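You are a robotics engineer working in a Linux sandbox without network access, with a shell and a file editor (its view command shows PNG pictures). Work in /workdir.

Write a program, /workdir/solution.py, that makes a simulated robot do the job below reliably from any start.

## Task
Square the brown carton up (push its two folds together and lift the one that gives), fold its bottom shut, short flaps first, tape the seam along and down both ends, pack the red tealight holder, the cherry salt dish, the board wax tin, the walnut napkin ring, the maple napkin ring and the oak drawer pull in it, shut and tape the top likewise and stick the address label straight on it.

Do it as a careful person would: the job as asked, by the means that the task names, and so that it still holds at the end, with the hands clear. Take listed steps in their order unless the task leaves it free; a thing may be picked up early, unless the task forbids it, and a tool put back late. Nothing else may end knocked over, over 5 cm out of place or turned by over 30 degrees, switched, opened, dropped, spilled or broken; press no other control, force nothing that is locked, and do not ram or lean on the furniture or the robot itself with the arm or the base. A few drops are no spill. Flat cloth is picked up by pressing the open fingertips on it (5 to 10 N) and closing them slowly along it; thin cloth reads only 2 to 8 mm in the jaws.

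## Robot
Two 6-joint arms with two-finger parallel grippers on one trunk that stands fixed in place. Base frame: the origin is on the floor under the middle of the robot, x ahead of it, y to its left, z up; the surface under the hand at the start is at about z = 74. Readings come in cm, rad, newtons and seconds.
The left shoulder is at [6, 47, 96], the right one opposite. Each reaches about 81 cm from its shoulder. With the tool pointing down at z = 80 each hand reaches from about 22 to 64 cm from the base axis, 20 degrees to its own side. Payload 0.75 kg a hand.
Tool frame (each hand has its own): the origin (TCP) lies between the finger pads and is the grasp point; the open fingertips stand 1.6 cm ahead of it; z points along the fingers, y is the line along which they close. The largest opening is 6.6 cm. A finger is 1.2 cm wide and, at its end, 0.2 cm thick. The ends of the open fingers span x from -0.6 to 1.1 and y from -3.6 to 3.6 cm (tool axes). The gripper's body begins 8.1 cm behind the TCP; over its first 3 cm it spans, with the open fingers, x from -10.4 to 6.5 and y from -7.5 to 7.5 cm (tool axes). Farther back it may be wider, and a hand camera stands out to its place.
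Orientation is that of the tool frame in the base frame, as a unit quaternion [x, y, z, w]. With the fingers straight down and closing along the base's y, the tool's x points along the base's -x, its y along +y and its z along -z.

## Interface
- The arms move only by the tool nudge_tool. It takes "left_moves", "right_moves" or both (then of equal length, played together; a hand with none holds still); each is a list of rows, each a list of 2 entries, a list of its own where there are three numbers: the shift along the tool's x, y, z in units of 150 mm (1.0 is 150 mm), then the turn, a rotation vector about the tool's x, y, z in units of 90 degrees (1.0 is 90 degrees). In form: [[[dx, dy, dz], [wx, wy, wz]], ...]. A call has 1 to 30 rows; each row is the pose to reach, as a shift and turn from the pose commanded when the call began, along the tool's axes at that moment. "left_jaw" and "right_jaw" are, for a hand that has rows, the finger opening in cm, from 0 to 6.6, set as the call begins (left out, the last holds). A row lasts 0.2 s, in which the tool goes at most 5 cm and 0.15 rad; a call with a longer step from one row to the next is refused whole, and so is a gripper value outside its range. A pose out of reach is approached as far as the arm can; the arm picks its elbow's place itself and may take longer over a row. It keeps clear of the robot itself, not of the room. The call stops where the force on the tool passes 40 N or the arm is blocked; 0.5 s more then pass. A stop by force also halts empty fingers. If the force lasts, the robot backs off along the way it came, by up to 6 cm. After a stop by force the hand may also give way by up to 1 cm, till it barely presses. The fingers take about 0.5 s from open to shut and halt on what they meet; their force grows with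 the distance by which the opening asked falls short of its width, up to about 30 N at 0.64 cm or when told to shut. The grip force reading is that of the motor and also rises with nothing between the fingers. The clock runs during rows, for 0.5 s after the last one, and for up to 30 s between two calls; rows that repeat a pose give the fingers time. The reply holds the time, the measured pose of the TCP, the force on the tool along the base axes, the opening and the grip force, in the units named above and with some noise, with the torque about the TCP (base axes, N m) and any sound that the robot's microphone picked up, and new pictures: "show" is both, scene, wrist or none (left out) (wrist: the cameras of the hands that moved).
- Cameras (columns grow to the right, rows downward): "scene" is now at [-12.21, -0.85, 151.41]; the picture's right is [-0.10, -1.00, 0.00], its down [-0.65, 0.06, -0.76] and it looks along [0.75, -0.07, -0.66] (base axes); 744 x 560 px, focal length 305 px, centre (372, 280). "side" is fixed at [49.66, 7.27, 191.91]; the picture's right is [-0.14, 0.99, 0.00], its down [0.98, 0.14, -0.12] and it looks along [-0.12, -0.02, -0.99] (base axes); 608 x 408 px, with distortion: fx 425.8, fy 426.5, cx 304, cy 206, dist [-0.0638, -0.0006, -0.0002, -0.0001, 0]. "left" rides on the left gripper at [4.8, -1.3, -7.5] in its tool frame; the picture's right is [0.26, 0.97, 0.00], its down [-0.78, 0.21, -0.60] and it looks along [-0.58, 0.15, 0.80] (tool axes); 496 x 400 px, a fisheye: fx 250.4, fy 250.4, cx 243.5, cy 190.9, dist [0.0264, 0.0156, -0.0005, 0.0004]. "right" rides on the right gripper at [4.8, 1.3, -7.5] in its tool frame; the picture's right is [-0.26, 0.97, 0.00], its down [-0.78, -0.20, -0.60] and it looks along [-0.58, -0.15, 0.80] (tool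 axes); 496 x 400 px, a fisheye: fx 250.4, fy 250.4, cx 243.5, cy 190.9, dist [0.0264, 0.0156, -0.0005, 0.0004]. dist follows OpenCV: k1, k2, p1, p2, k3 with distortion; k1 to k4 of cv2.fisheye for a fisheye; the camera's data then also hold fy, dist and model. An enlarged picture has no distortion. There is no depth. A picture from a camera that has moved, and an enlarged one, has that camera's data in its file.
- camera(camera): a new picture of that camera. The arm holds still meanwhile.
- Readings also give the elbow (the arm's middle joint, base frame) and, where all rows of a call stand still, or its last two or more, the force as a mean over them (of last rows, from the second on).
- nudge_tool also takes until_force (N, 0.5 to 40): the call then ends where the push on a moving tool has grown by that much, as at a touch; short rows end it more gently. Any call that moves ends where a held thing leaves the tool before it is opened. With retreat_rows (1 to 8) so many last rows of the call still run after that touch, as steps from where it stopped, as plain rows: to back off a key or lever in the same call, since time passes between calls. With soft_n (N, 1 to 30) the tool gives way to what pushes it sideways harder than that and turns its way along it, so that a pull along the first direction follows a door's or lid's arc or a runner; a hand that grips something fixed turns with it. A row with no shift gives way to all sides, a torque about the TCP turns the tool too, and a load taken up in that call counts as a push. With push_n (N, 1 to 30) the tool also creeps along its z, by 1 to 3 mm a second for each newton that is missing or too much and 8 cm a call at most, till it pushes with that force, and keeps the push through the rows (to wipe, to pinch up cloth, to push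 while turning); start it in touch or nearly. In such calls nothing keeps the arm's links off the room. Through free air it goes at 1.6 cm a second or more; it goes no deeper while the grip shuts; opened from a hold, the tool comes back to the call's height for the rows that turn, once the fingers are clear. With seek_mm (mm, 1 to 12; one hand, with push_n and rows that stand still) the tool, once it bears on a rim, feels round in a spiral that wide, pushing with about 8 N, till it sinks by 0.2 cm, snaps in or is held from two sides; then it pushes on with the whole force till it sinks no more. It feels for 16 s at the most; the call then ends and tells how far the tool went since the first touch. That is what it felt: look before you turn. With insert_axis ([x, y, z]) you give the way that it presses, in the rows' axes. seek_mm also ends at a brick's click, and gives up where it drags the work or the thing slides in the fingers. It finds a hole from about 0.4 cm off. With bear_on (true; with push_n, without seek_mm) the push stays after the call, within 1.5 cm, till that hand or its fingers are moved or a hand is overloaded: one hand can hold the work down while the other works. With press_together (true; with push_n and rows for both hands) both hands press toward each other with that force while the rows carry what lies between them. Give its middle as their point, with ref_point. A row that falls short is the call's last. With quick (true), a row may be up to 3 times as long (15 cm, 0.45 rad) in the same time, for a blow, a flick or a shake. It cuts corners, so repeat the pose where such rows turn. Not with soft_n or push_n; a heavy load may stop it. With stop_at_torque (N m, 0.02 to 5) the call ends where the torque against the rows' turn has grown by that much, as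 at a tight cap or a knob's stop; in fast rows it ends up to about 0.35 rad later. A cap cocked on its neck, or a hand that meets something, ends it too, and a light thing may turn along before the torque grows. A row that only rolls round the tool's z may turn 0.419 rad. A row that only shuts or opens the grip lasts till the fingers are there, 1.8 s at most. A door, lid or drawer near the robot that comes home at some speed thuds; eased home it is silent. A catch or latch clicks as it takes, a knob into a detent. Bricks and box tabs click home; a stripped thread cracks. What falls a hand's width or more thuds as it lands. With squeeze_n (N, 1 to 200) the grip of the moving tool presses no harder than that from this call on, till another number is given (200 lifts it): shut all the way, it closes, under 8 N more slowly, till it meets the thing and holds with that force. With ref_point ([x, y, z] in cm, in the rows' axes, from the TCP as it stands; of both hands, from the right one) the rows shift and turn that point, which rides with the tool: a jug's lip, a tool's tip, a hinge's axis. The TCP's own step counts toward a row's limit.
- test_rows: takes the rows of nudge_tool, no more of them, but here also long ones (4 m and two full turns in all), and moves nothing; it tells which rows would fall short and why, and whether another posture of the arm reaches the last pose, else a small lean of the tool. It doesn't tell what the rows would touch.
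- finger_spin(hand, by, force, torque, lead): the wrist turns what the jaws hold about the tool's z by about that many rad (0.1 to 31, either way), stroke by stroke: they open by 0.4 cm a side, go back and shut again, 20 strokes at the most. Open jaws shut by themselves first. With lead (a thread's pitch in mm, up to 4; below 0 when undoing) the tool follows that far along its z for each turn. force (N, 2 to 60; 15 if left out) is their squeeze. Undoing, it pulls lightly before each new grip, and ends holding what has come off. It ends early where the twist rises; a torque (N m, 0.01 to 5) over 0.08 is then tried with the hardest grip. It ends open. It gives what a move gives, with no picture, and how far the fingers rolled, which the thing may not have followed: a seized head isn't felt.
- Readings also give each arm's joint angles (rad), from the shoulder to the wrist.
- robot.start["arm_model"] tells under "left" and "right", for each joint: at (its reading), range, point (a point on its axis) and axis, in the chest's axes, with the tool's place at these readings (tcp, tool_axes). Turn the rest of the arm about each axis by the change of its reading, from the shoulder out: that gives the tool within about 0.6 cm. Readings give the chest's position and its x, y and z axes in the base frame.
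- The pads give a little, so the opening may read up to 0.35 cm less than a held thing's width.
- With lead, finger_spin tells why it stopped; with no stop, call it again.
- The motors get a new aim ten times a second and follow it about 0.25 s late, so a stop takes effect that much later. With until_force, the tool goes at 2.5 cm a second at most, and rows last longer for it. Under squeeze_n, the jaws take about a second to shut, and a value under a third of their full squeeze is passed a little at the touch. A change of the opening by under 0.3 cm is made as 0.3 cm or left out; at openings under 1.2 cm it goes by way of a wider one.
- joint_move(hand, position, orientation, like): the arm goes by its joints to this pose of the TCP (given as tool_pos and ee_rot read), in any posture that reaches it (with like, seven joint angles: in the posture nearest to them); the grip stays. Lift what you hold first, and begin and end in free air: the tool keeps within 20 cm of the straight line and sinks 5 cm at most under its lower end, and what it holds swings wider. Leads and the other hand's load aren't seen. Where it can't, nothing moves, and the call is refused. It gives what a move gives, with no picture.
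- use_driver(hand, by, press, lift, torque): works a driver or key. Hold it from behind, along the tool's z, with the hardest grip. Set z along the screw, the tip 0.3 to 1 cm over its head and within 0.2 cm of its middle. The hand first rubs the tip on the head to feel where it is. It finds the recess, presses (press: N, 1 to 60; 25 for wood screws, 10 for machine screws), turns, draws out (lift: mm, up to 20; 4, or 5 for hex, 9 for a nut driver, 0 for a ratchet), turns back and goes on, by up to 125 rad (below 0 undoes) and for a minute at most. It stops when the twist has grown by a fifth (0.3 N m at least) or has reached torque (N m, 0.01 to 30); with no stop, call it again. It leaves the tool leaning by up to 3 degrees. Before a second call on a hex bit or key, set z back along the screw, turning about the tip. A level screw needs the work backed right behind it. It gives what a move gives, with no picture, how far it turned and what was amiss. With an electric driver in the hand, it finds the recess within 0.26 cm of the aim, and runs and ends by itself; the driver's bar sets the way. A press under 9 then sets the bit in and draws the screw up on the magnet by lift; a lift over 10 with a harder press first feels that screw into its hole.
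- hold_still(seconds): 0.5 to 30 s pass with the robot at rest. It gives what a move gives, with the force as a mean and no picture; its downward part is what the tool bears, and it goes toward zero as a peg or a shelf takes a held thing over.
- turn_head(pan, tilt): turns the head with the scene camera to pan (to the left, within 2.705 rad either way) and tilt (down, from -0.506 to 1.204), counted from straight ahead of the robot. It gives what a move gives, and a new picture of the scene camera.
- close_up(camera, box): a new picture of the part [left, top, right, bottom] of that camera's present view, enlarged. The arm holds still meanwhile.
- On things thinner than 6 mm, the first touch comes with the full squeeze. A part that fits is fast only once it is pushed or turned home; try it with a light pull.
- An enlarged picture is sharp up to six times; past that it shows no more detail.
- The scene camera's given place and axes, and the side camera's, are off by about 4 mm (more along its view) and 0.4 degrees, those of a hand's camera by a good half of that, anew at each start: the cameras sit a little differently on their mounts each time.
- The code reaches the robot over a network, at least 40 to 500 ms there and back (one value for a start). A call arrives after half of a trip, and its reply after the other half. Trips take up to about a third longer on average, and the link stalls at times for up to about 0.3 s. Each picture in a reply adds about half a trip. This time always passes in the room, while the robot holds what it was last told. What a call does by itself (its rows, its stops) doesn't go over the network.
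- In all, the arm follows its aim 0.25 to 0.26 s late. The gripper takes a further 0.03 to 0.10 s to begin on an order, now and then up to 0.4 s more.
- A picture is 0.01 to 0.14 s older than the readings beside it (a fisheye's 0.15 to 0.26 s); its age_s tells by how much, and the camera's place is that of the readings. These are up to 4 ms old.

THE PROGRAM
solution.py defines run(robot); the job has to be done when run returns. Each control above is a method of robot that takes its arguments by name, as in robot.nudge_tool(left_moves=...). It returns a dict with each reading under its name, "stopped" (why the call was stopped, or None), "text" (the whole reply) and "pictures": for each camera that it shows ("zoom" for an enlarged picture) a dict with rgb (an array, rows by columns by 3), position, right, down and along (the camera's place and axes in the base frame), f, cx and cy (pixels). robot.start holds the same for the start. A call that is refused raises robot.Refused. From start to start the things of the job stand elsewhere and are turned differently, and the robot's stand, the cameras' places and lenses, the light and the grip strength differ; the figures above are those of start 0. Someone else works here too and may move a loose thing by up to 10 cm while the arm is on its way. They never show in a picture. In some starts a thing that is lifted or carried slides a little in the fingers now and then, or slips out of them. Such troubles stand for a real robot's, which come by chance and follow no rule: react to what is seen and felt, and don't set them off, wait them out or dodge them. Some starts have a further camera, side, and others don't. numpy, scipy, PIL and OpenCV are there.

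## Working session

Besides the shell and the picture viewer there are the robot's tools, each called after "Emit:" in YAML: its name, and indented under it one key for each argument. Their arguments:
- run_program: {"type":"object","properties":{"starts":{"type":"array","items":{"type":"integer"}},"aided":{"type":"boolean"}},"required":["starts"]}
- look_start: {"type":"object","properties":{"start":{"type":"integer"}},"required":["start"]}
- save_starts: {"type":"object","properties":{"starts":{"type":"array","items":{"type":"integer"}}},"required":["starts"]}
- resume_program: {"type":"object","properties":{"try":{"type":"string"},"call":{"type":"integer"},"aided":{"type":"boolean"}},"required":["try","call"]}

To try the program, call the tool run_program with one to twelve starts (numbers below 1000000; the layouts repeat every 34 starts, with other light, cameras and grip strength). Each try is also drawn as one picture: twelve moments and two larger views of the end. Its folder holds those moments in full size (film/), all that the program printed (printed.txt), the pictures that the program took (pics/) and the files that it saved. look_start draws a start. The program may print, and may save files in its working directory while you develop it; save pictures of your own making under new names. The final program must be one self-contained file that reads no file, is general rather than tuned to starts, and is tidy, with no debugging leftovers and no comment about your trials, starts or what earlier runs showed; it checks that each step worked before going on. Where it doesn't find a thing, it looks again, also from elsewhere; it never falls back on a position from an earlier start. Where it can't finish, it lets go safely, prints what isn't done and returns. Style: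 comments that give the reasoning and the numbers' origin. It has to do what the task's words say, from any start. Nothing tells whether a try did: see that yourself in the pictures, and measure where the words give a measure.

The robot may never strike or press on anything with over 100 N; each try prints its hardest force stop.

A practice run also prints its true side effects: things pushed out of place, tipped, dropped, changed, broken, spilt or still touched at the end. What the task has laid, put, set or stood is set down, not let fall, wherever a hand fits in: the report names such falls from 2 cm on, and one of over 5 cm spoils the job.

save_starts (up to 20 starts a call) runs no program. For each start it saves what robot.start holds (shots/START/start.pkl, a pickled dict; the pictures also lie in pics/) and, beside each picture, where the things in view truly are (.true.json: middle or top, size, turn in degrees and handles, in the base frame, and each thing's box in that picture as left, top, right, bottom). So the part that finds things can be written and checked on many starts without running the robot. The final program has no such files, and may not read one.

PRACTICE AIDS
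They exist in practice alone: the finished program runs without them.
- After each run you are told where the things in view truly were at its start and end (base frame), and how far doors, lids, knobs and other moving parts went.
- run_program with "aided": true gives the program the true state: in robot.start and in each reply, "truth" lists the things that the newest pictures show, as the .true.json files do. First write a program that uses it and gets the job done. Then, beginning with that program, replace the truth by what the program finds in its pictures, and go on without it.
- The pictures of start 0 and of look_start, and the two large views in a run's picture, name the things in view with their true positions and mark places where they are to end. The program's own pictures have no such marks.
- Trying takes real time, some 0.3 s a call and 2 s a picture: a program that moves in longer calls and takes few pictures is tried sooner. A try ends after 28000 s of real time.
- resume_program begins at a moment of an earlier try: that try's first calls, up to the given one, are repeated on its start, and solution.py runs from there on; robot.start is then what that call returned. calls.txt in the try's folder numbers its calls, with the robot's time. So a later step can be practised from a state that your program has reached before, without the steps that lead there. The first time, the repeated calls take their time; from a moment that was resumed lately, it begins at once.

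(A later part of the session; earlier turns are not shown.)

```bash
cd /workdir/dev/p; sed -n '/^class Carton/,/^class Thing/p' c_things.py; sed -n '/^def make_label/,$p' c_things.py; cat x6.py
```

```text
class Carton:
    """The carton's place and shape.

    Its state is x, y, yaw, the angle between a long and a short wall, and how far each flap is
    folded in: four at the tube's upper or far end, then four at its lower or near end. It either
    lies on a long wall, or stands with its tube's middle at a height over the table.
    """

    def __init__(self, state, height=None):
        self.state, self.height = np.array(state, float), height
        self.fit = 0.0
        x, y, self.yaw, self.corner = self.state[:4]
        self.flaps = self.state[4:8]
        self.e = heading(self.yaw)  # along the long walls
        self.n = left_of(self.e)
        if height is None:
            self.centre = vec(x, y, TABLE + CARD + WIDTH / 2 * np.sin(rad(self.corner)))
            self.axes = np.array([self.e, Z, self.n])
        else:
            self.centre = vec(x, y, TABLE + height)
            self.axes = np.array([self.e, self.n, Z])
        self.top = self.centre + (HEIGHT + CARD) / 2 * Z  # of a standing carton's shut flaps

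    def changed(self, entries, values):
        state = self.state.copy()
        state[entries] = values
        return Carton(state, self.height)

    def variants(self):
        """What the carton may look like after a step that broke off."""
        if self.height is None:
            return [self.changed(3, corner) for corner in (2, 25, 50, 70, 90)]
        return [self.changed([4, 5, 6, 7], flaps * 2)
                for flaps in ([-45, 0], [0, 0], [-30, 88], [0, 88], [52, 88], [90, 90])]

    def creases(self):
        """The tube's four inner corners, halfway along it."""
        long, short = LENGTH / 2 * X, WIDTH / 2 * heading(self.corner)
        corners = np.array([-long - short, long - short, long + short, short - long])
        return self.centre + corners @ self.axes

    def panels(self):
        """Corners of the four walls and the eight flaps, in the middle of the card."""
        first = self.creases()
        along = np.roll(first, -1, axis=0) - first
        way = along / np.linalg.norm(along, axis=1, keepdims=True)
        tube = self.axes[2]
        out = np.cross(way, tube) * np.linalg.det(self.axes)
        first = first + out * CARD / 2
        half = HEIGHT / 2 - CARD * vec(0, 1, 0, 1)[:, None]
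        quads = [np.stack([first - half * tube, first + along - half * tube,
                           first + along + half * tube, first + half * tube], 1)]
        for end, angles in ((1, self.state[4:8]), (-1, self.state[8:])):
            angles = rad(angles)[:, None]
            reach = FLAP * (end * tube * np.cos(angles) - out * np.sin(angles))
            a = first + end * half * tube + 0.3 * way  # flaps are cut 0.3 narrower on each side
            b = a + along - 0.6 * way
            quads.append(np.stack([a, b, b + reach, a + reach], 1))
        return np.concatenate(quads)

    def distance(self, points):
        """From each of the points to the nearest card."""
        quads = self.panels()
        offsets = points[..., None, :] - quads[:, 0]
        for side in (quads[:, 1] - quads[:, 0], quads[:, 3] - quads[:, 0]):
            share = np.sum(offsets * side, axis=-1) / np.sum(side * side, axis=-1)
            offsets = offsets - np.clip(share, 0, 1)[..., None] * side
        return np.linalg.norm(offsets, axis=-1).min(axis=-1) - CARD / 2

    def tracing(self, camera):
        """The edges that a camera sees: each stroke's weights of the corners, and its panel."""
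        quads = self.panels()
        weights = []
        for index, quad in enumerate(quads):
            if index < 4:
                sides = [1] if index % 2 or self.corner > 15 else []
            else:
                sides = [1, 2, 3] + [0] * int(abs(self.state[index]) > 15)
            for side in sides:
                a, b = 4 * index + side, 4 * index + (side + 1) % 4
                length = np.linalg.norm(quad[side] - quad[(side + 1) % 4])
                weights.append(line(np.eye(48)[a], np.eye(48)[b], 1.5 * np.sqrt(2) / length))
        weights = np.concatenate(weights)
        points = weights.mean(axis=1) @ quads.reshape(-1, 3)
        rays = camera - points
        rays /= np.linalg.norm(rays, axis=1, keepdims=True)
        seen = points[:, 0] + rays[:, 0] * (DECK_TOP - points[:, 2]) / rays[:, 2] > DECK_FRONT
        for quad in quads:
            basis = np.linalg.inv([quad[1] - quad[0], quad[3] - quad[0],
                                   unit(np.cross(quad[1] - quad[0], quad[3] - quad[0]))])
            local, slope = (points - quad[0]) @ basis, rays @ basis
            distance = -local[:, 2] / (slope[:, 2] + 1e-12)
            hit = local[:, :2] + slope[:, :2] * distance[:, None]
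            seen &= ~((distance > 0.25) & np.all((hit > 0) & (hit < 1), axis=1))
        weights = weights[seen]
        return weights, np.argmax(weights[:, 0], axis=1) // 4

    def strokes(self, weights):
        return weights @ self.panels().reshape(-1, 3)

    def flap_fit(self, edges, flap, angle):
        """How well an upper flap would fit the picture at an angle; a few strokes prove little."""
        carton = self.changed(4 + flap, angle)
        weights, panels = carton.tracing(edges.view.position)
        strokes = carton.strokes(weights[panels == 4 + flap])
        return edges.agreement(strokes, 1).sum() / (len(strokes) + 6) if len(strokes) else 0.0

    def refined(self, edges, entries, steps):
        """The same carton with some entries of its state fitted to a picture."""
        carton = self
        for blur, share in ((3, 1), (1, 0.3)):
            weights = carton.tracing(edges.view.position)[0]

            def merit(values):
                return edges.agreement(self.changed(entries, values).strokes(weights), blur).mean()

            values, _ = climb(merit, carton.state[entries], np.multiply(steps, share), 3)
            carton = self.changed(entries, values)
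        carton.fit = edges.agreement(carton.strokes(weights)).mean()
        return carton

    def located(self, edges, reach, turns):
        """The same carton, looked for within reach (x, y) of its place and at these turns."""
        shifts = level_grid(*reach, 1.0)
        blur = round(0.45 * edges.view.scale(self.centre))
        leads = []
        for by in turns:
            turned = self.changed(2, self.yaw + by)
            strokes = turned.strokes(turned.tracing(edges.view.position)[0])
            scores = edges.sweep(strokes[::2], shifts, blur)
            x, y = self.state[:2] + shifts[np.argmax(scores), :2]
            leads.append((scores.max(), x, y, turned.yaw))
        found = [self.changed([0, 1, 2], lead[1:]).refined(edges, [0, 1, 2], [0.5, 0.5, 1.5])
                 for lead in sorted(leads)[-4:]]
        return max(found, key=lambda carton: carton.fit)


FLAT = [2] + [0] * 8  # the shape of the carton as it comes


# ---------------------------------------------------------------------------------------------
# The other things
# ---------------------------------------------------------------------------------------------

def block(low, high):
    return np.array(list(itertools.product(*zip(low, high))), float)


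def lathed(*profile):
    """Points on a turned shape given as (radius, height) pairs."""
    return np.concatenate([circle(z * Z, r, count=24).mean(axis=1) for r, z in profile])


def rectangle(x0, x1, y0, y1, z):
    corners = [(x0, y0, z), (x1, y0, z), (x1, y1, z), (x0, y1, z)]
    return np.concatenate([line(a, b, 1.0) for a, b in zip(corners, corners[1:] + corners[:1])])


def silhouette(view, points):
    """Strokes round the outline of a convex thing."""
    hull = cv2.convexHull(view.project(points).astype(np.float32), returnPoints=False).ravel()
    return np.concatenate([line(points[a], points[b], 0.8) for a, b in zip(hull, np.roll(hull, -1))])


class Thing:
def make_label():
    """The label in its feeder: origin under the label's middle, its free end toward -x."""
    marks = np.concatenate([rectangle(-5, 5, -3.5, 3.5, 7.5), rectangle(-2.6, 9.15, -5.9, 5.9, 7.3)[12:36]])
    spots = [(x, y, 7.5) for x in (-4.5, -1, 1.5, 4.5) for y in (-3.1, 3.1)]
    return Thing('address label', None, marks, spots, (-0.17, 0.26, 0.56),
                 [(-5, 9.3, -6, 6, 0, 7.6)], 360)


def run(robot):
    import traceback
    bench = drive(robot, last='seen')
    if bench is None: return
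    body = bench.body
    try:
        Dev.tag = 'label'
        lab = Labelling(bench); lab.take()
        c = Carton([36, 0, -30, 90] + [90] * 8, UPRIGHT)
        way, middle = -c.e, c.top - lab.ASIDE * c.n
        R = lab.nipping(way, lab.slant, 35)
        lab.fly(lab.right, tip_at(middle - 1.5 * way + 19 * Z - 18 * c.n, R))
        body.go(lab.right, tip_at(middle - 1.5 * way + 11 * Z, R), step=3, twist=0.1)
        log_shot(lab, 'label above', None, body.tip(lab.right) + 4 * way, 7)
        t = Dev.seen['address label']; d = vec(*t['centre']) - body.tip(lab.right)
        log('RESULT', f'{d@way:.1f},{d@left_of(way):.1f},{d[2]:.1f} yaw {wrap(t["yaw"]-azimuth(way)-90,180):.1f} tilt {t["tilt"]} w {body.opening(lab.right)}')
    except Exception: log('RESULT', traceback.format_exc())
```

```bash
cd /workdir; ls; ls dev/p; wc -l dev/p/*.py; cat dev/p/mk
```

```text
__pycache__
dev
pics
runs
shots
solution.py
start0
a_core.py
b_sight.py
c_things.py
d_bench.py
dev.py
e_square.py
f_turn.py
g_fold.py
h_gun.py
h_tape.py
i_pack.py
j_label.py
k_job.py
mk
x1.py
x2.py
x3.py
x4.py
x5.py
x6.py
x7.py
x8.py
   414 dev/p/a_core.py
   165 dev/p/b_sight.py
   411 dev/p/c_things.py
   285 dev/p/d_bench.py
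   155 dev/p/dev.py
   251 dev/p/e_square.py
   163 dev/p/f_turn.py
   139 dev/p/g_fold.py
   255 dev/p/h_gun.py
   268 dev/p/h_tape.py
   122 dev/p/i_pack.py
   109 dev/p/j_label.py
    66 dev/p/k_job.py
    25 dev/p/x1.py
     1 dev/p/x2.py
    29 dev/p/x3.py
    52 dev/p/x4.py
    34 dev/p/x5.py
    19 dev/p/x6.py
    31 dev/p/x7.py
     6 dev/p/x8.py
  3000 total
#!/bin/bash
cd /workdir/dev/p; cat "$@" > /workdir/solution.py; date
```

```bash
cd /workdir/dev/p; cat j_label.py k_job.py
```

```text
# ---------------------------------------------------------------------------------------------
# The label
# ---------------------------------------------------------------------------------------------

class Labelling(Step):
    NIP = vec(-3.6, 0, 7.5)  # 1.4 cm in from the end that overhangs the feeder's peel bar
    ASIDE = 4.1  # from the seam to the middle of a long flap, where the instruction card shows it

    def __init__(self, bench):
        super().__init__(bench)
        self.slant = None  # of the fingers to the label's length

    @staticmethod
    def nipping(way, slant, tilt):
        """One finger over the other, for a label that points along a way and is tilted down."""
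        ahead = turn(Z, slant) @ way
        return turn(left_of(way), tilt) @ frame_zx(ahead, -left_of(ahead))

    def peeling(self, slant, tilt):
        """Poses down to the label's free end (four), and back and up from it."""
        label = self.bench.label
        way, spot = heading(label.place[2]), label.at(self.NIP)
        return [tip_at(spot - back * way + up * Z, self.nipping(way, slant, tilt)) for back, up in (
            (4, 14), (4, 7), (3.5, 0.5), (0, 0), (1, 0.5), (3, 1.5), (5.5, 4), (6.5, 9), (4, 17))]

    def take(self):
        body, right, label = self.body, self.right, self.bench.label
        self.bench.spot(label)
        # The slant keeps the wrist off the wall beside the feeder, and within reach at the carton.
        options = []
        for slant, tilt in itertools.product(range(-15, -51, -5), range(20, 41, 5)):
            way = self.peeling(slant, tilt)
            room = self.bench.room(swept(way, 2.6), without=[label])
            merit = min(right.ease(*way), 10) + 3 * min(room, 2) + 0.05 * (slant - 2 * abs(tilt - 30))
            options.append((merit, slant, tilt))
        _, self.slant, tilt = max(options)
        log('  label at', label.place.round(1), np.round(max(options), 1))
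        way = self.peeling(self.slant, tilt)
        self.fly(right, way[0])
        body.go(right, way[1:3], step=2, right_jaw=2.6)
        log_shot(self, 'label near', None, label.points(), 3)
        body.go(right, way[3], step=1)
        body.jaws(right, 0, rows=6, squeeze_n=200)
        log_label(self, 'nipped')
        body.go(right, way[4:-2], step=0.7)
        body.go(right, way[-2:], step=2)
        log_label(self, 'peeled')
        self.bench.retire(right)  # on the way to the carton the hand rolls over, with the label hanging
        log_label(self, 'parked')

    def stick(self):
        """Lays the label on the right long flap, free end first, and presses it on bit by bit."""
        body, left, right, carton = self.body, self.left, self.right, self.carton
        way, middle = -carton.e, carton.top - self.ASIDE * carton.n + 0.1 * Z
        R, pressing = self.nipping(way, self.slant, 35), frame_zx(leaning((carton.n, 38)), -carton.n)

        def press(along):
            spot = middle + along * way
            body.go(left, [tip_at(spot + 2 * Z, pressing), tip_at(spot + Z, pressing),
                           tip_at(spot, pressing, 8 * Z)], step=1)

        def release():
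            body.go(left, (left.aim[0] + 2 * Z, pressing), step=1)

        beside = tip_at(middle - 1.5 * way + 19 * Z - 18 * carton.n, R)
        self.fly(right, beside)
        body.go(right, tip_at(middle - 1.5 * way + 11 * Z, R), step=3, twist=0.1)
        log_shot(self, 'label above', None, body.tip(right) + 4 * way, 7)
        log_label(self, 'above')
        body.go(right, [tip_at(middle + along * way + up * Z, R) for along, up in (
            (-1.5, 7), (-1.8, 5.5), (-2.6, 3.5), (-3.3, 1.8), (-3.5, 1.2))], step=1)
        log_label(self, 'laid')
        self.fly(left, tip_at(middle + 3 * way + 7 * Z + 2 * carton.n, pressing), left_jaw=0)
        press(3.5)
        release()
        press(1)
        body.jaws(right, 0.8, rows=5)
        body.go(right, [tip_at(middle - 6 * way + 1.5 * Z, R), tip_at(middle - 7 * way + 6 * Z, R)], step=0.7)
        body.shift(right, 6 * Z - 8 * carton.n)
        self.bench.retire(right)
        for along in (-1.5, -4):
            release()
            press(along)
        release()
        body.shift(left, 12 * Z + 12 * carton.n)
        self.bench.retire(left)
        log_label(self, 'stuck')

    def inspect(self):
        """By how much the label on the carton is turned from the seam, or None if none is there."""
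        edges = self.bench.see_carton(arm=self.left)
        carton, label = self.carton, make_label()
        label.marks, label.spots = rectangle(-5, 5, -3.5, 3.5, 0), label.spots * vec(1, 1, 0)
        label.period, label.foot = 180, carton.top[2] - TABLE
        place, merit = label.find(edges, carton.top - self.ASIDE * carton.n, (5, 5))
        log('  label', place.round(1), f'{merit:.2f} off {wrap(place[2] - carton.yaw, 180):.1f}'); log_view(self, 'label stuck', edges.view)
        return wrap(place[2] - carton.yaw, 180) if merit > 0.4 else None

    def run(self):
        if self.slant is None or self.inspect() is None:  # an earlier attempt may have left it there
            self.take()
            self.stick()
        askew = self.inspect()
        if askew is None:
            raise Trouble("the label isn't on the carton")
        if abs(askew) > 5:
            print(f'The label is {abs(askew):.0f} degrees askew.')


# ---------------------------------------------------------------------------------------------
# The job
# ---------------------------------------------------------------------------------------------

ATTEMPTS = 4  # at each step; every one starts from a fresh look at the carton


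class Job:
    PUT_BACK = 'putting the tape gun back'

    def __init__(self, bench):
        self.bench = bench
        turning, packing = Turning(bench), Packing(bench)
        self.folding, self.taping = Folding(bench), Taping(bench)
        self.steps = [
            ('finding the things', bench.prepare),
            ('squaring the carton up', Squaring(bench).run),
            ('standing it bottom up', turning.stand_on_top_flaps),
            ('shutting and taping its bottom', self.seal),
            ('turning it over', turning.turn_over),
            ('moving it within reach', turning.shunt),
            ('opening its top', self.folding.spread_long_flaps),
            *((f'packing the {ware.name}', partial(packing.pack, ware)) for ware in bench.goods),
            ('shutting and taping its top', self.seal),
            (self.PUT_BACK, self.taping.slide_home),
            ('sticking the label on', Labelling(bench).run)]

    def seal(self):
        self.taping.make_ready()
        self.folding.shut()
        self.taping.run()

    def attempt(self, what, step):
        """Tells whether the step was done."""
        for attempt in range(ATTEMPTS):
            try:
                if attempt:
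                    self.bench.regain()
                step()
                return True
            except Trouble as trouble:
                log_trouble(trouble)
                print(f'Trouble with {what}: {trouble}.')
        return False

    def tidy_up(self):
        for step in (self.bench.draw_back, self.taping.slide_home, self.bench.draw_back):
            with suppress(Trouble):
                step()

    def run(self):
        undone = []
        for index, (what, step) in enumerate(self.steps):
            if not self.attempt(what, step):
                self.tidy_up()
                undone.append(what)
                if what != self.PUT_BACK:  # all other steps build on one another
                    undone += [later for later, _ in self.steps[index + 1:]]
                    break
        print(f'Not done: {"; ".join(undone)}.' if undone else 'The carton is packed, taped and labelled.')


def run(robot):
    Job(Bench(Body(robot))).run()
```

```bash
cd /workdir/dev/p; cat a_core.py
```

```text
"""Makes up a folding carton with two arms: square, shut, tape, pack, shut, tape, label.

Lengths are in cm, forces in N, and angles in degrees unless a name says otherwise. A pose is
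(position, rotation matrix) of a TCP in the base frame. A third entry, where there is one, is the
force that the work is expected to put on the tool there.
"""
import itertools
from contextlib import suppress
from functools import partial

import cv2
import numpy as np
from scipy import ndimage
from scipy.optimize import least_squares
from scipy.spatial.transform import Rotation

X, Y, Z = np.eye(3)
NONE = np.zeros(3)
rad, deg = np.radians, np.degrees
TABLE = 74.0  # height of the work top, from the task's words; the fingertips check it by touch
DECK_FRONT, DECK_TOP = 18.0, 83.0  # the robot's own deck, on which the arms stand


class Trouble(Exception):
    """A step did not come out as it should."""


class Halted(Trouble):
    """The robot cut a move short, or would have had to."""


# ---------------------------------------------------------------------------------------------
# Geometry
# ---------------------------------------------------------------------------------------------

def vec(*values):
    return np.array(values, float)


def unit(v):
    return np.asarray(v, float) / np.linalg.norm(v)


def spin(rotation_vector):
    return Rotation.from_rotvec(rotation_vector).as_matrix()


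def spin_of(R):
    return Rotation.from_matrix(R).as_rotvec()


def turn(axis, angle):
    return spin(unit(axis) * rad(angle))


def heading(angle):
    """The level unit vector at this angle from the base's x."""
    return vec(np.cos(rad(angle)), np.sin(rad(angle)), 0)


def azimuth(v):
    return float(deg(np.arctan2(v[1], v[0])))


def level(v):
    return vec(v[0], v[1], 0)


def left_of(v):
    return vec(-v[1], v[0], 0)


def wrap(angle, period=360):
    return (angle + period / 2) % period - period / 2


def frame_zx(z, x):
    """Tool axes with the fingers along z and the tool's x as near to x as may be."""
    z = unit(z)
    x = unit(x - z * (x @ z))
    return np.column_stack([x, np.cross(z, x), z])


def frame_zy(z, y):
    return frame_zx(z, np.cross(y, z))


def leaning(*leans):
    """Direction of fingers that point down while the wrist leans by (way, angle) pairs."""
    return -unit(Z + sum(np.tan(rad(angle)) * way for way, angle in leans))


DOWN = frame_zy(-Z, Y)
TIP = vec(0, 0, 1.6)  # the fingertips in the tool frame


def tip_at(point, R, force=NONE):
    """The pose that puts the fingertips at a point."""
    return point - R @ TIP, R, force


# ---------------------------------------------------------------------------------------------
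# The arms
# ---------------------------------------------------------------------------------------------

def about_y(a):
    return np.array([[np.cos(a), 0, np.sin(a)], [0, 1, 0], [-np.sin(a), 0, np.cos(a)]])


def about_z(a):
    return np.array([[np.cos(a), -np.sin(a), 0], [np.sin(a), np.cos(a), 0], [0, 0, 1]])


class Arm:
    """Kinematics of one arm, how it gives under load, and what it was last told.

    Joint angles are in rad, without the third entry of the readings, which never moves. "Read"
    poses are those of the robot's interface, "true" ones have the calibration applied.
    """

    # Links and joint ranges as in robot.start["arm_model"]; the upper arm is cranked by BEND.
    UPPER, FORE, HAND, BEND = 30.59, 30.0, 20.0, 0.1974
    REACH = 60.0  # from the shoulder to the wrist, with the elbow still bent by 16 degrees
    LOW = vec(-3.054, -1.815, 0.035, -3.054, -1.8326, -3.054)
    HIGH = vec(3.054, 1.2217, 3.107, 3.054, 2.199, 3.054)
    # The servos of this arm type: give per N m, dead band of their friction and standing bias.
    # Friction grows by 0.55 of the give that the weight causes. The last joint's give includes
    # that of the fingers.
    GIVE = rad([0.5, 0.14, 0.14, 1.0, 0.4, 4.0])
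    DEAD = rad([0.1, 0.23, 0.2, 0.18, 0.22, 0.17])
    BIAS = rad([0, 0.2, -0.14, 0, 0, -0.1])

    def __init__(self, name, side):
        self.name, self.side = name, side
        self.shoulder = vec(6, 47 * side, 96)
        self.calibrate(np.zeros(11))
        self.load = []        # (force, point in the tool frame) of what the hand carries
        self.push_at = TIP    # where the expected force of a pose acts
        self.aim = None       # true pose aimed at, with its expected force
        self.sent = None      # read pose last commanded: the rows of the next call start from it
        self.q = None         # joint angles of the aim
        self.jaw = None       # opening last asked for
        self.slack = np.zeros(6)  # -1..1: on which side of its dead band each joint stands

    def calibrate(self, errors):
        """Takes six joint zero errors, the base's shift and the base's tilt about x and y."""
        self.errors = errors
        self.zero, self.shift = errors[:6], errors[6:9]
        self.tilt = spin(vec(errors[9], errors[10], 0))

    def chain(self, q):
        """Read TCP, tool axes, elbow, wrist and the joints' axes at these angles."""
        waist = about_z(-self.side * q[0])
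        elbow = self.shoulder + waist @ about_y(q[1] + self.BEND)[:, 2] * self.UPPER
        fore = waist @ about_y(q[1] + q[2])
        wrist = elbow + fore[:, 2] * self.FORE
        rolled = fore @ about_z(-self.side * q[3])
        R = rolled @ about_y(q[4]) @ about_z(-self.side * q[5])
        axes = [-self.side * Z, waist[:, 1], waist[:, 1], -self.side * fore[:, 2], rolled[:, 1],
                -self.side * R[:, 2]]
        return wrist + R[:, 2] * self.HAND, R, elbow, wrist, axes

    def true_pose(self, q):
        p, R = self.chain(q + self.zero)[:2]
        return self.shoulder + self.shift + self.tilt @ (p - self.shoulder), self.tilt @ R

    def postures(self, p, R):
        """The joint angles within range that give a true pose: the wrist flipped or not."""
        R = self.tilt.T @ R
        w = self.tilt.T @ (p - self.shift - self.shoulder) - R[:, 2] * self.HAND
        cosine = (w @ w - self.UPPER ** 2 - self.FORE ** 2) / (2 * self.UPPER * self.FORE)
        if abs(cosine) > 1:
            return []
        bend = np.arccos(cosine)
        lean = np.arctan2(np.hypot(w[0], w[1]), w[2]) - np.arctan2(
            self.FORE * np.sin(bend), self.UPPER + self.FORE * cosine)
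        waist = np.arctan2(w[1], w[0])
        M = (about_z(waist) @ about_y(lean + bend)).T @ R
        found = []
        for s in (1, -1):
            q = vec(-self.side * waist, lean - self.BEND, bend + self.BEND,
                    -self.side * np.arctan2(s * M[1, 2], s * M[0, 2]),
                    s * np.arccos(np.clip(M[2, 2], -1, 1)),
                    -self.side * np.arctan2(s * M[2, 1], -s * M[2, 0]))
            q = wrap(q - self.zero, 2 * np.pi)
            if np.all(q >= self.LOW) and np.all(q <= self.HIGH):
                found.append(q)
        return found

    def posture(self, p, R, like=None, bend=0):
        """Of those, the one with the wrist bent down (1) or up (-1), else the nearest to some angles."""
        like = self.q if like is None else like
        found = self.postures(p, R)
        if not found:
            raise Halted(f"the {self.name} hand can't reach {np.round(p)}")
        return min(found, key=lambda q: (q[4] * bend < 0, np.abs(q - like).sum()))

    def within_reach(self, pose):
        """The pose, leant toward the shoulder about its point of work if the wrist is too far out."""
        p, R = pose[:2]
        pivot = p + R @ self.push_at
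        wrist, shoulder = p - R[:, 2] * self.HAND - pivot, self.shoulder + self.shift - pivot
        # Low down, the shoulder's stop leaves less reach: the elbow has to bend to get there.
        below = np.arccos(unit(wrist - shoulder)[2]) - (self.HIGH[1] + self.BEND + self.zero[1] - 0.02)
        reach = min(self.REACH, (self.UPPER + self.FORE) * np.cos(max(below, 0)))
        a, b = np.linalg.norm(wrist), np.linalg.norm(shoulder)
        angles = np.arccos(np.clip([wrist @ shoulder / (a * b),
                                    (a * a + b * b - reach ** 2) / (2 * a * b)], -1, 1))
        if angles[0] <= angles[1]:
            return pose
        lean = turn(np.cross(wrist, shoulder), min(deg(angles[0] - angles[1]), 35))
        return (pivot + lean @ (p - pivot), lean @ R) + tuple(pose[2:])

    def ease(self, *poses):
        """Degrees from the nearest joint stop, or from a straight elbow or wrist, along poses."""
        way = []
        for pose in poses:
            found = [q for q in self.postures(*pose[:2]) if q[4] > 0]
            if not found or (way and np.abs(found[0] - way[-1]).max() > 1.5):  # a wrist would flip
                return -90
            way += found
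        q = np.array(way)
        return deg(min((q - self.LOW).min(), (self.HIGH - q).min(), q[:, 2].min() - self.BEND,
                       np.abs(q[:, 4]).min() - 0.1))

    def torques(self, q, force=NONE):
        """Joint torques in N m: from the weights (link masses in kg), and from a force."""
        p, R, elbow, wrist, axes = self.chain(q)
        hubs = [self.shoulder, self.shoulder, elbow, wrist, wrist, wrist]
        links = [(0.8, 0.3 * self.shoulder + 0.7 * elbow, 1), (0.75, (elbow + wrist) / 2, 2),
                 (0.12, wrist + 3 * R[:, 2], 4), (0.75, wrist + R @ vec(-1, 0, 10), 5)]
        weights = [(-9.81 * mass * Z, at, last) for mass, at, last in links]
        weights += [(weight, p + R @ at, 5) for weight, at in self.load]

        def total(forces):
            F, at, last = (np.array(column) for column in zip(*forces))
            moments = np.cross(at[None] - np.array(hubs)[:, None], F[None])
            borne = last[None] >= np.arange(6)[:, None]
            return np.einsum('jki,ji,jk->j', moments, np.array(axes), borne) / 100

        return total(weights), total([(force, p + R @ self.push_at, 5)])

    def command_for(self, q, force=NONE):
        """The angles to ask for, so that the soft joints come to rest at q."""
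        weight, push = self.torques(q, force)
        friction = self.DEAD + 0.55 * np.abs(weight) * self.GIVE
        return q - (weight + push) * self.GIVE - self.BIAS + self.slack * friction


class Body:
    """The robot, moved in true coordinates and with the give of its joints allowed for."""

    ROW_SHIFT, ROW_TURN, ROWS = 4.9, 0.148, 30  # just inside the limits of nudge_tool

    def __init__(self, robot):
        self.robot = robot
        self.reading = self.start = robot.start
        self.left, self.right = Arm('left', 1), Arm('right', -1)
        self.arms = (self.left, self.right)
        self.heard = []
        for arm in self.arms:
            arm.q = self.angles(arm)
            arm.aim = self.pose(arm) + (NONE,)
            arm.sent = arm.chain(arm.q)[:2]

    def call(self, control, **arguments):
        try:
            reply = getattr(self.robot, control)(**arguments)
        except self.robot.Refused as refusal:
            raise Halted(f'{control} was refused: {refusal}') from refusal
        if 'left_tool_pos' in reply:
            self.reading = reply
        for line in reply['text'].splitlines():
            if line.startswith('heard'):
                self.heard += [word.strip() for word in line[6:].split(',')]
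        return reply

    def angles(self, arm):
        return np.delete(np.array(self.reading[arm.name + '_joint angles'], float), 2)

    def joints(self, arm):
        """The angles, and what the finer reading of the position adds to them."""
        q = self.angles(arm)
        return q, np.array(self.reading[arm.name + '_tool_pos']) - arm.chain(q)[0]

    def pose(self, arm):
        """True pose now."""
        q, fine = self.joints(arm)
        p, R = arm.true_pose(q)
        return p + fine, R

    def tip(self, arm):
        p, R = self.pose(arm)
        return p + R @ TIP

    def lag(self, arm):
        """How far the hand stands from its aim: what it touches shows in this."""
        return self.pose(arm)[0] - arm.aim[0]

    def opening(self, arm):
        return self.reading[arm.name + '_gripper_width']

    def wait(self, seconds):
        self.call('hold_still', seconds=seconds)

    def anchor(self, arm):
        """Sends the hand to its aim again by an absolute move; the rows of later calls build on it."""
        asked = arm.command_for(arm.q)
        p, R = arm.chain(asked)[:2]
        reply = self.call('joint_move', hand=arm.name, position=p.tolist(),
                          orientation=Rotation.from_matrix(R).as_quat().tolist(),
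                          like=np.insert(asked, 2, 0).tolist())
        arm.sent = p, R
        if reply['stopped']:
            self.halt(reply['stopped'])

    @staticmethod
    def arc(arm, pose, bend=1):
        """A way to a pose that is even in the joints, so that it may change the wrist's bend."""
        goal = arm.posture(*arm.within_reach(pose)[:2], bend=bend)
        return list(np.linspace(arm.q, goal, int(np.abs(goal - arm.q).max() / 0.11) + 2)[1:])

    def move(self, left=None, right=None, step=4.0, twist=0.12, hold=0, **options):
        """Takes one hand or both through poses or joint angles, by step cm and twist rad to a row."""
        ways = {arm: [way] if isinstance(way, tuple) else list(way)
                for arm, way in zip(self.arms, (left, right)) if way is not None}
        rows = self.plan(ways, step, twist)
        rows += rows[-1:] * hold
        for first in range(0, len(rows), self.ROWS):
            batch = rows[first:first + self.ROWS]
            for arm in ways:
                p0, R0 = arm.sent
                arm.jaw = options.get(arm.name + '_jaw', arm.jaw)
                options[arm.name + '_moves'] = [
                    [(R0.T @ (p - p0) / 15).tolist(), (spin_of(R0.T @ R) / (np.pi / 2)).tolist()]
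                    for p, R in (row[arm][0] for row in batch)]
            reply = self.call('nudge_tool', **options)
            for arm in ways:
                arm.sent, arm.aim, arm.q, arm.slack = batch[-1][arm]
            if reply['stopped']:
                self.halt(reply['stopped'])
            if 'out of reach' in reply['text']:
                self.halt('a hand fell short of its way')
        if any(np.abs(self.angles(arm) - arm.q).max() > 1.5 for arm in ways):
            self.halt('a wrist has flipped')

    def plan(self, ways, step, twist):
        """Rows as {arm: (read pose to ask for, aim, its angles, slack)}."""
        def between(a, b, share):
            pose = (a[0] + (b[0] - a[0]) * share, a[1] @ spin(spin_of(a[1].T @ b[1]) * share))
            return pose + tuple(f + (g - f) * share for f, g in zip(a[2:], b[2:]))

        def parts(pairs, shift, angle):
            need = [1e-6]
            for a, b in pairs:
                need += [np.linalg.norm(b[0] - a[0]) / shift,
                         np.linalg.norm(spin_of(a[1].T @ b[1])) / angle]
                # The softest way to push gives 1 cm for about 4 N.
                need += [np.linalg.norm(g - f) / 4 / shift for f, g in zip(a[2:], b[2:])]
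            return int(np.ceil(max(need) - 1e-7))

        last = {arm: (arm.sent, arm.aim, arm.q, arm.slack) for arm in ways}
        before = {arm: arm.slack for arm in ways}
        rows = []
        try:
            for index in range(max(map(len, ways.values()))):
                legs, jointed = {}, {}
                for arm, way in ways.items():
                    goal = way[min(index, len(way) - 1)]
                    if not isinstance(goal, tuple):
                        jointed[arm], goal = (last[arm][2], goal), arm.true_pose(goal)
                    legs[arm] = (last[arm][1], (goal + (NONE,))[:3])
                count = parts(legs.values(), step, twist)
                for i in range(1, count + 1):
                    new = {}
                    for arm, (a, b) in legs.items():
                        was = last[arm][2]
                        if arm in jointed:
                            q = np.average(jointed[arm], axis=0, weights=(count - i, i))
                            aim = arm.true_pose(q) + (NONE,)
                        else:
                            aim = arm.within_reach(between(a, b, i / count))
                            q = arm.posture(*aim[:2], like=was)
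                        if np.abs(q - was).max() > 0.9:
                            raise Halted(f'the {arm.name} wrist would flip near {np.round(aim[0])}')
                        # A joint crosses its dead band once it has turned back by about 0.1 deg.
                        arm.slack = np.clip(arm.slack + (q - was) / rad(0.08), -1, 1)
                        new[arm] = (arm.chain(arm.command_for(q, aim[2]))[:2], aim, q, arm.slack)
                    fine = parts([(last[arm][0], new[arm][0]) for arm in ways],
                                 self.ROW_SHIFT, self.ROW_TURN)
                    rows += [{arm: (between(last[arm][0], new[arm][0], j / fine),) + new[arm][1:]
                              for arm in ways} for j in range(1, fine + 1)]
                    last = new
        finally:
            for arm in ways:
                arm.slack = before[arm]
        return rows

    def shift(self, arm, by, **options):
        self.move(**{arm.name: (arm.aim[0] + by, arm.aim[1])}, **options)

    def go(self, arm, way, **options):
        self.move(**{arm.name: way}, **options)

    def jaws(self, arm, width, rows=4, **options):
        self.move(**{arm.name: arm.aim, arm.name + '_jaw': width}, hold=rows - 1, **options)

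    def halt(self, reason):
        """After a stop the robot's aims are no longer ours: start afresh from where it stands."""
        for arm in self.arms:
            arm.q = self.angles(arm)
            arm.aim = self.pose(arm) + (NONE,)
            arm.sent = arm.chain(arm.q)[:2]
        raise Halted(reason)
```

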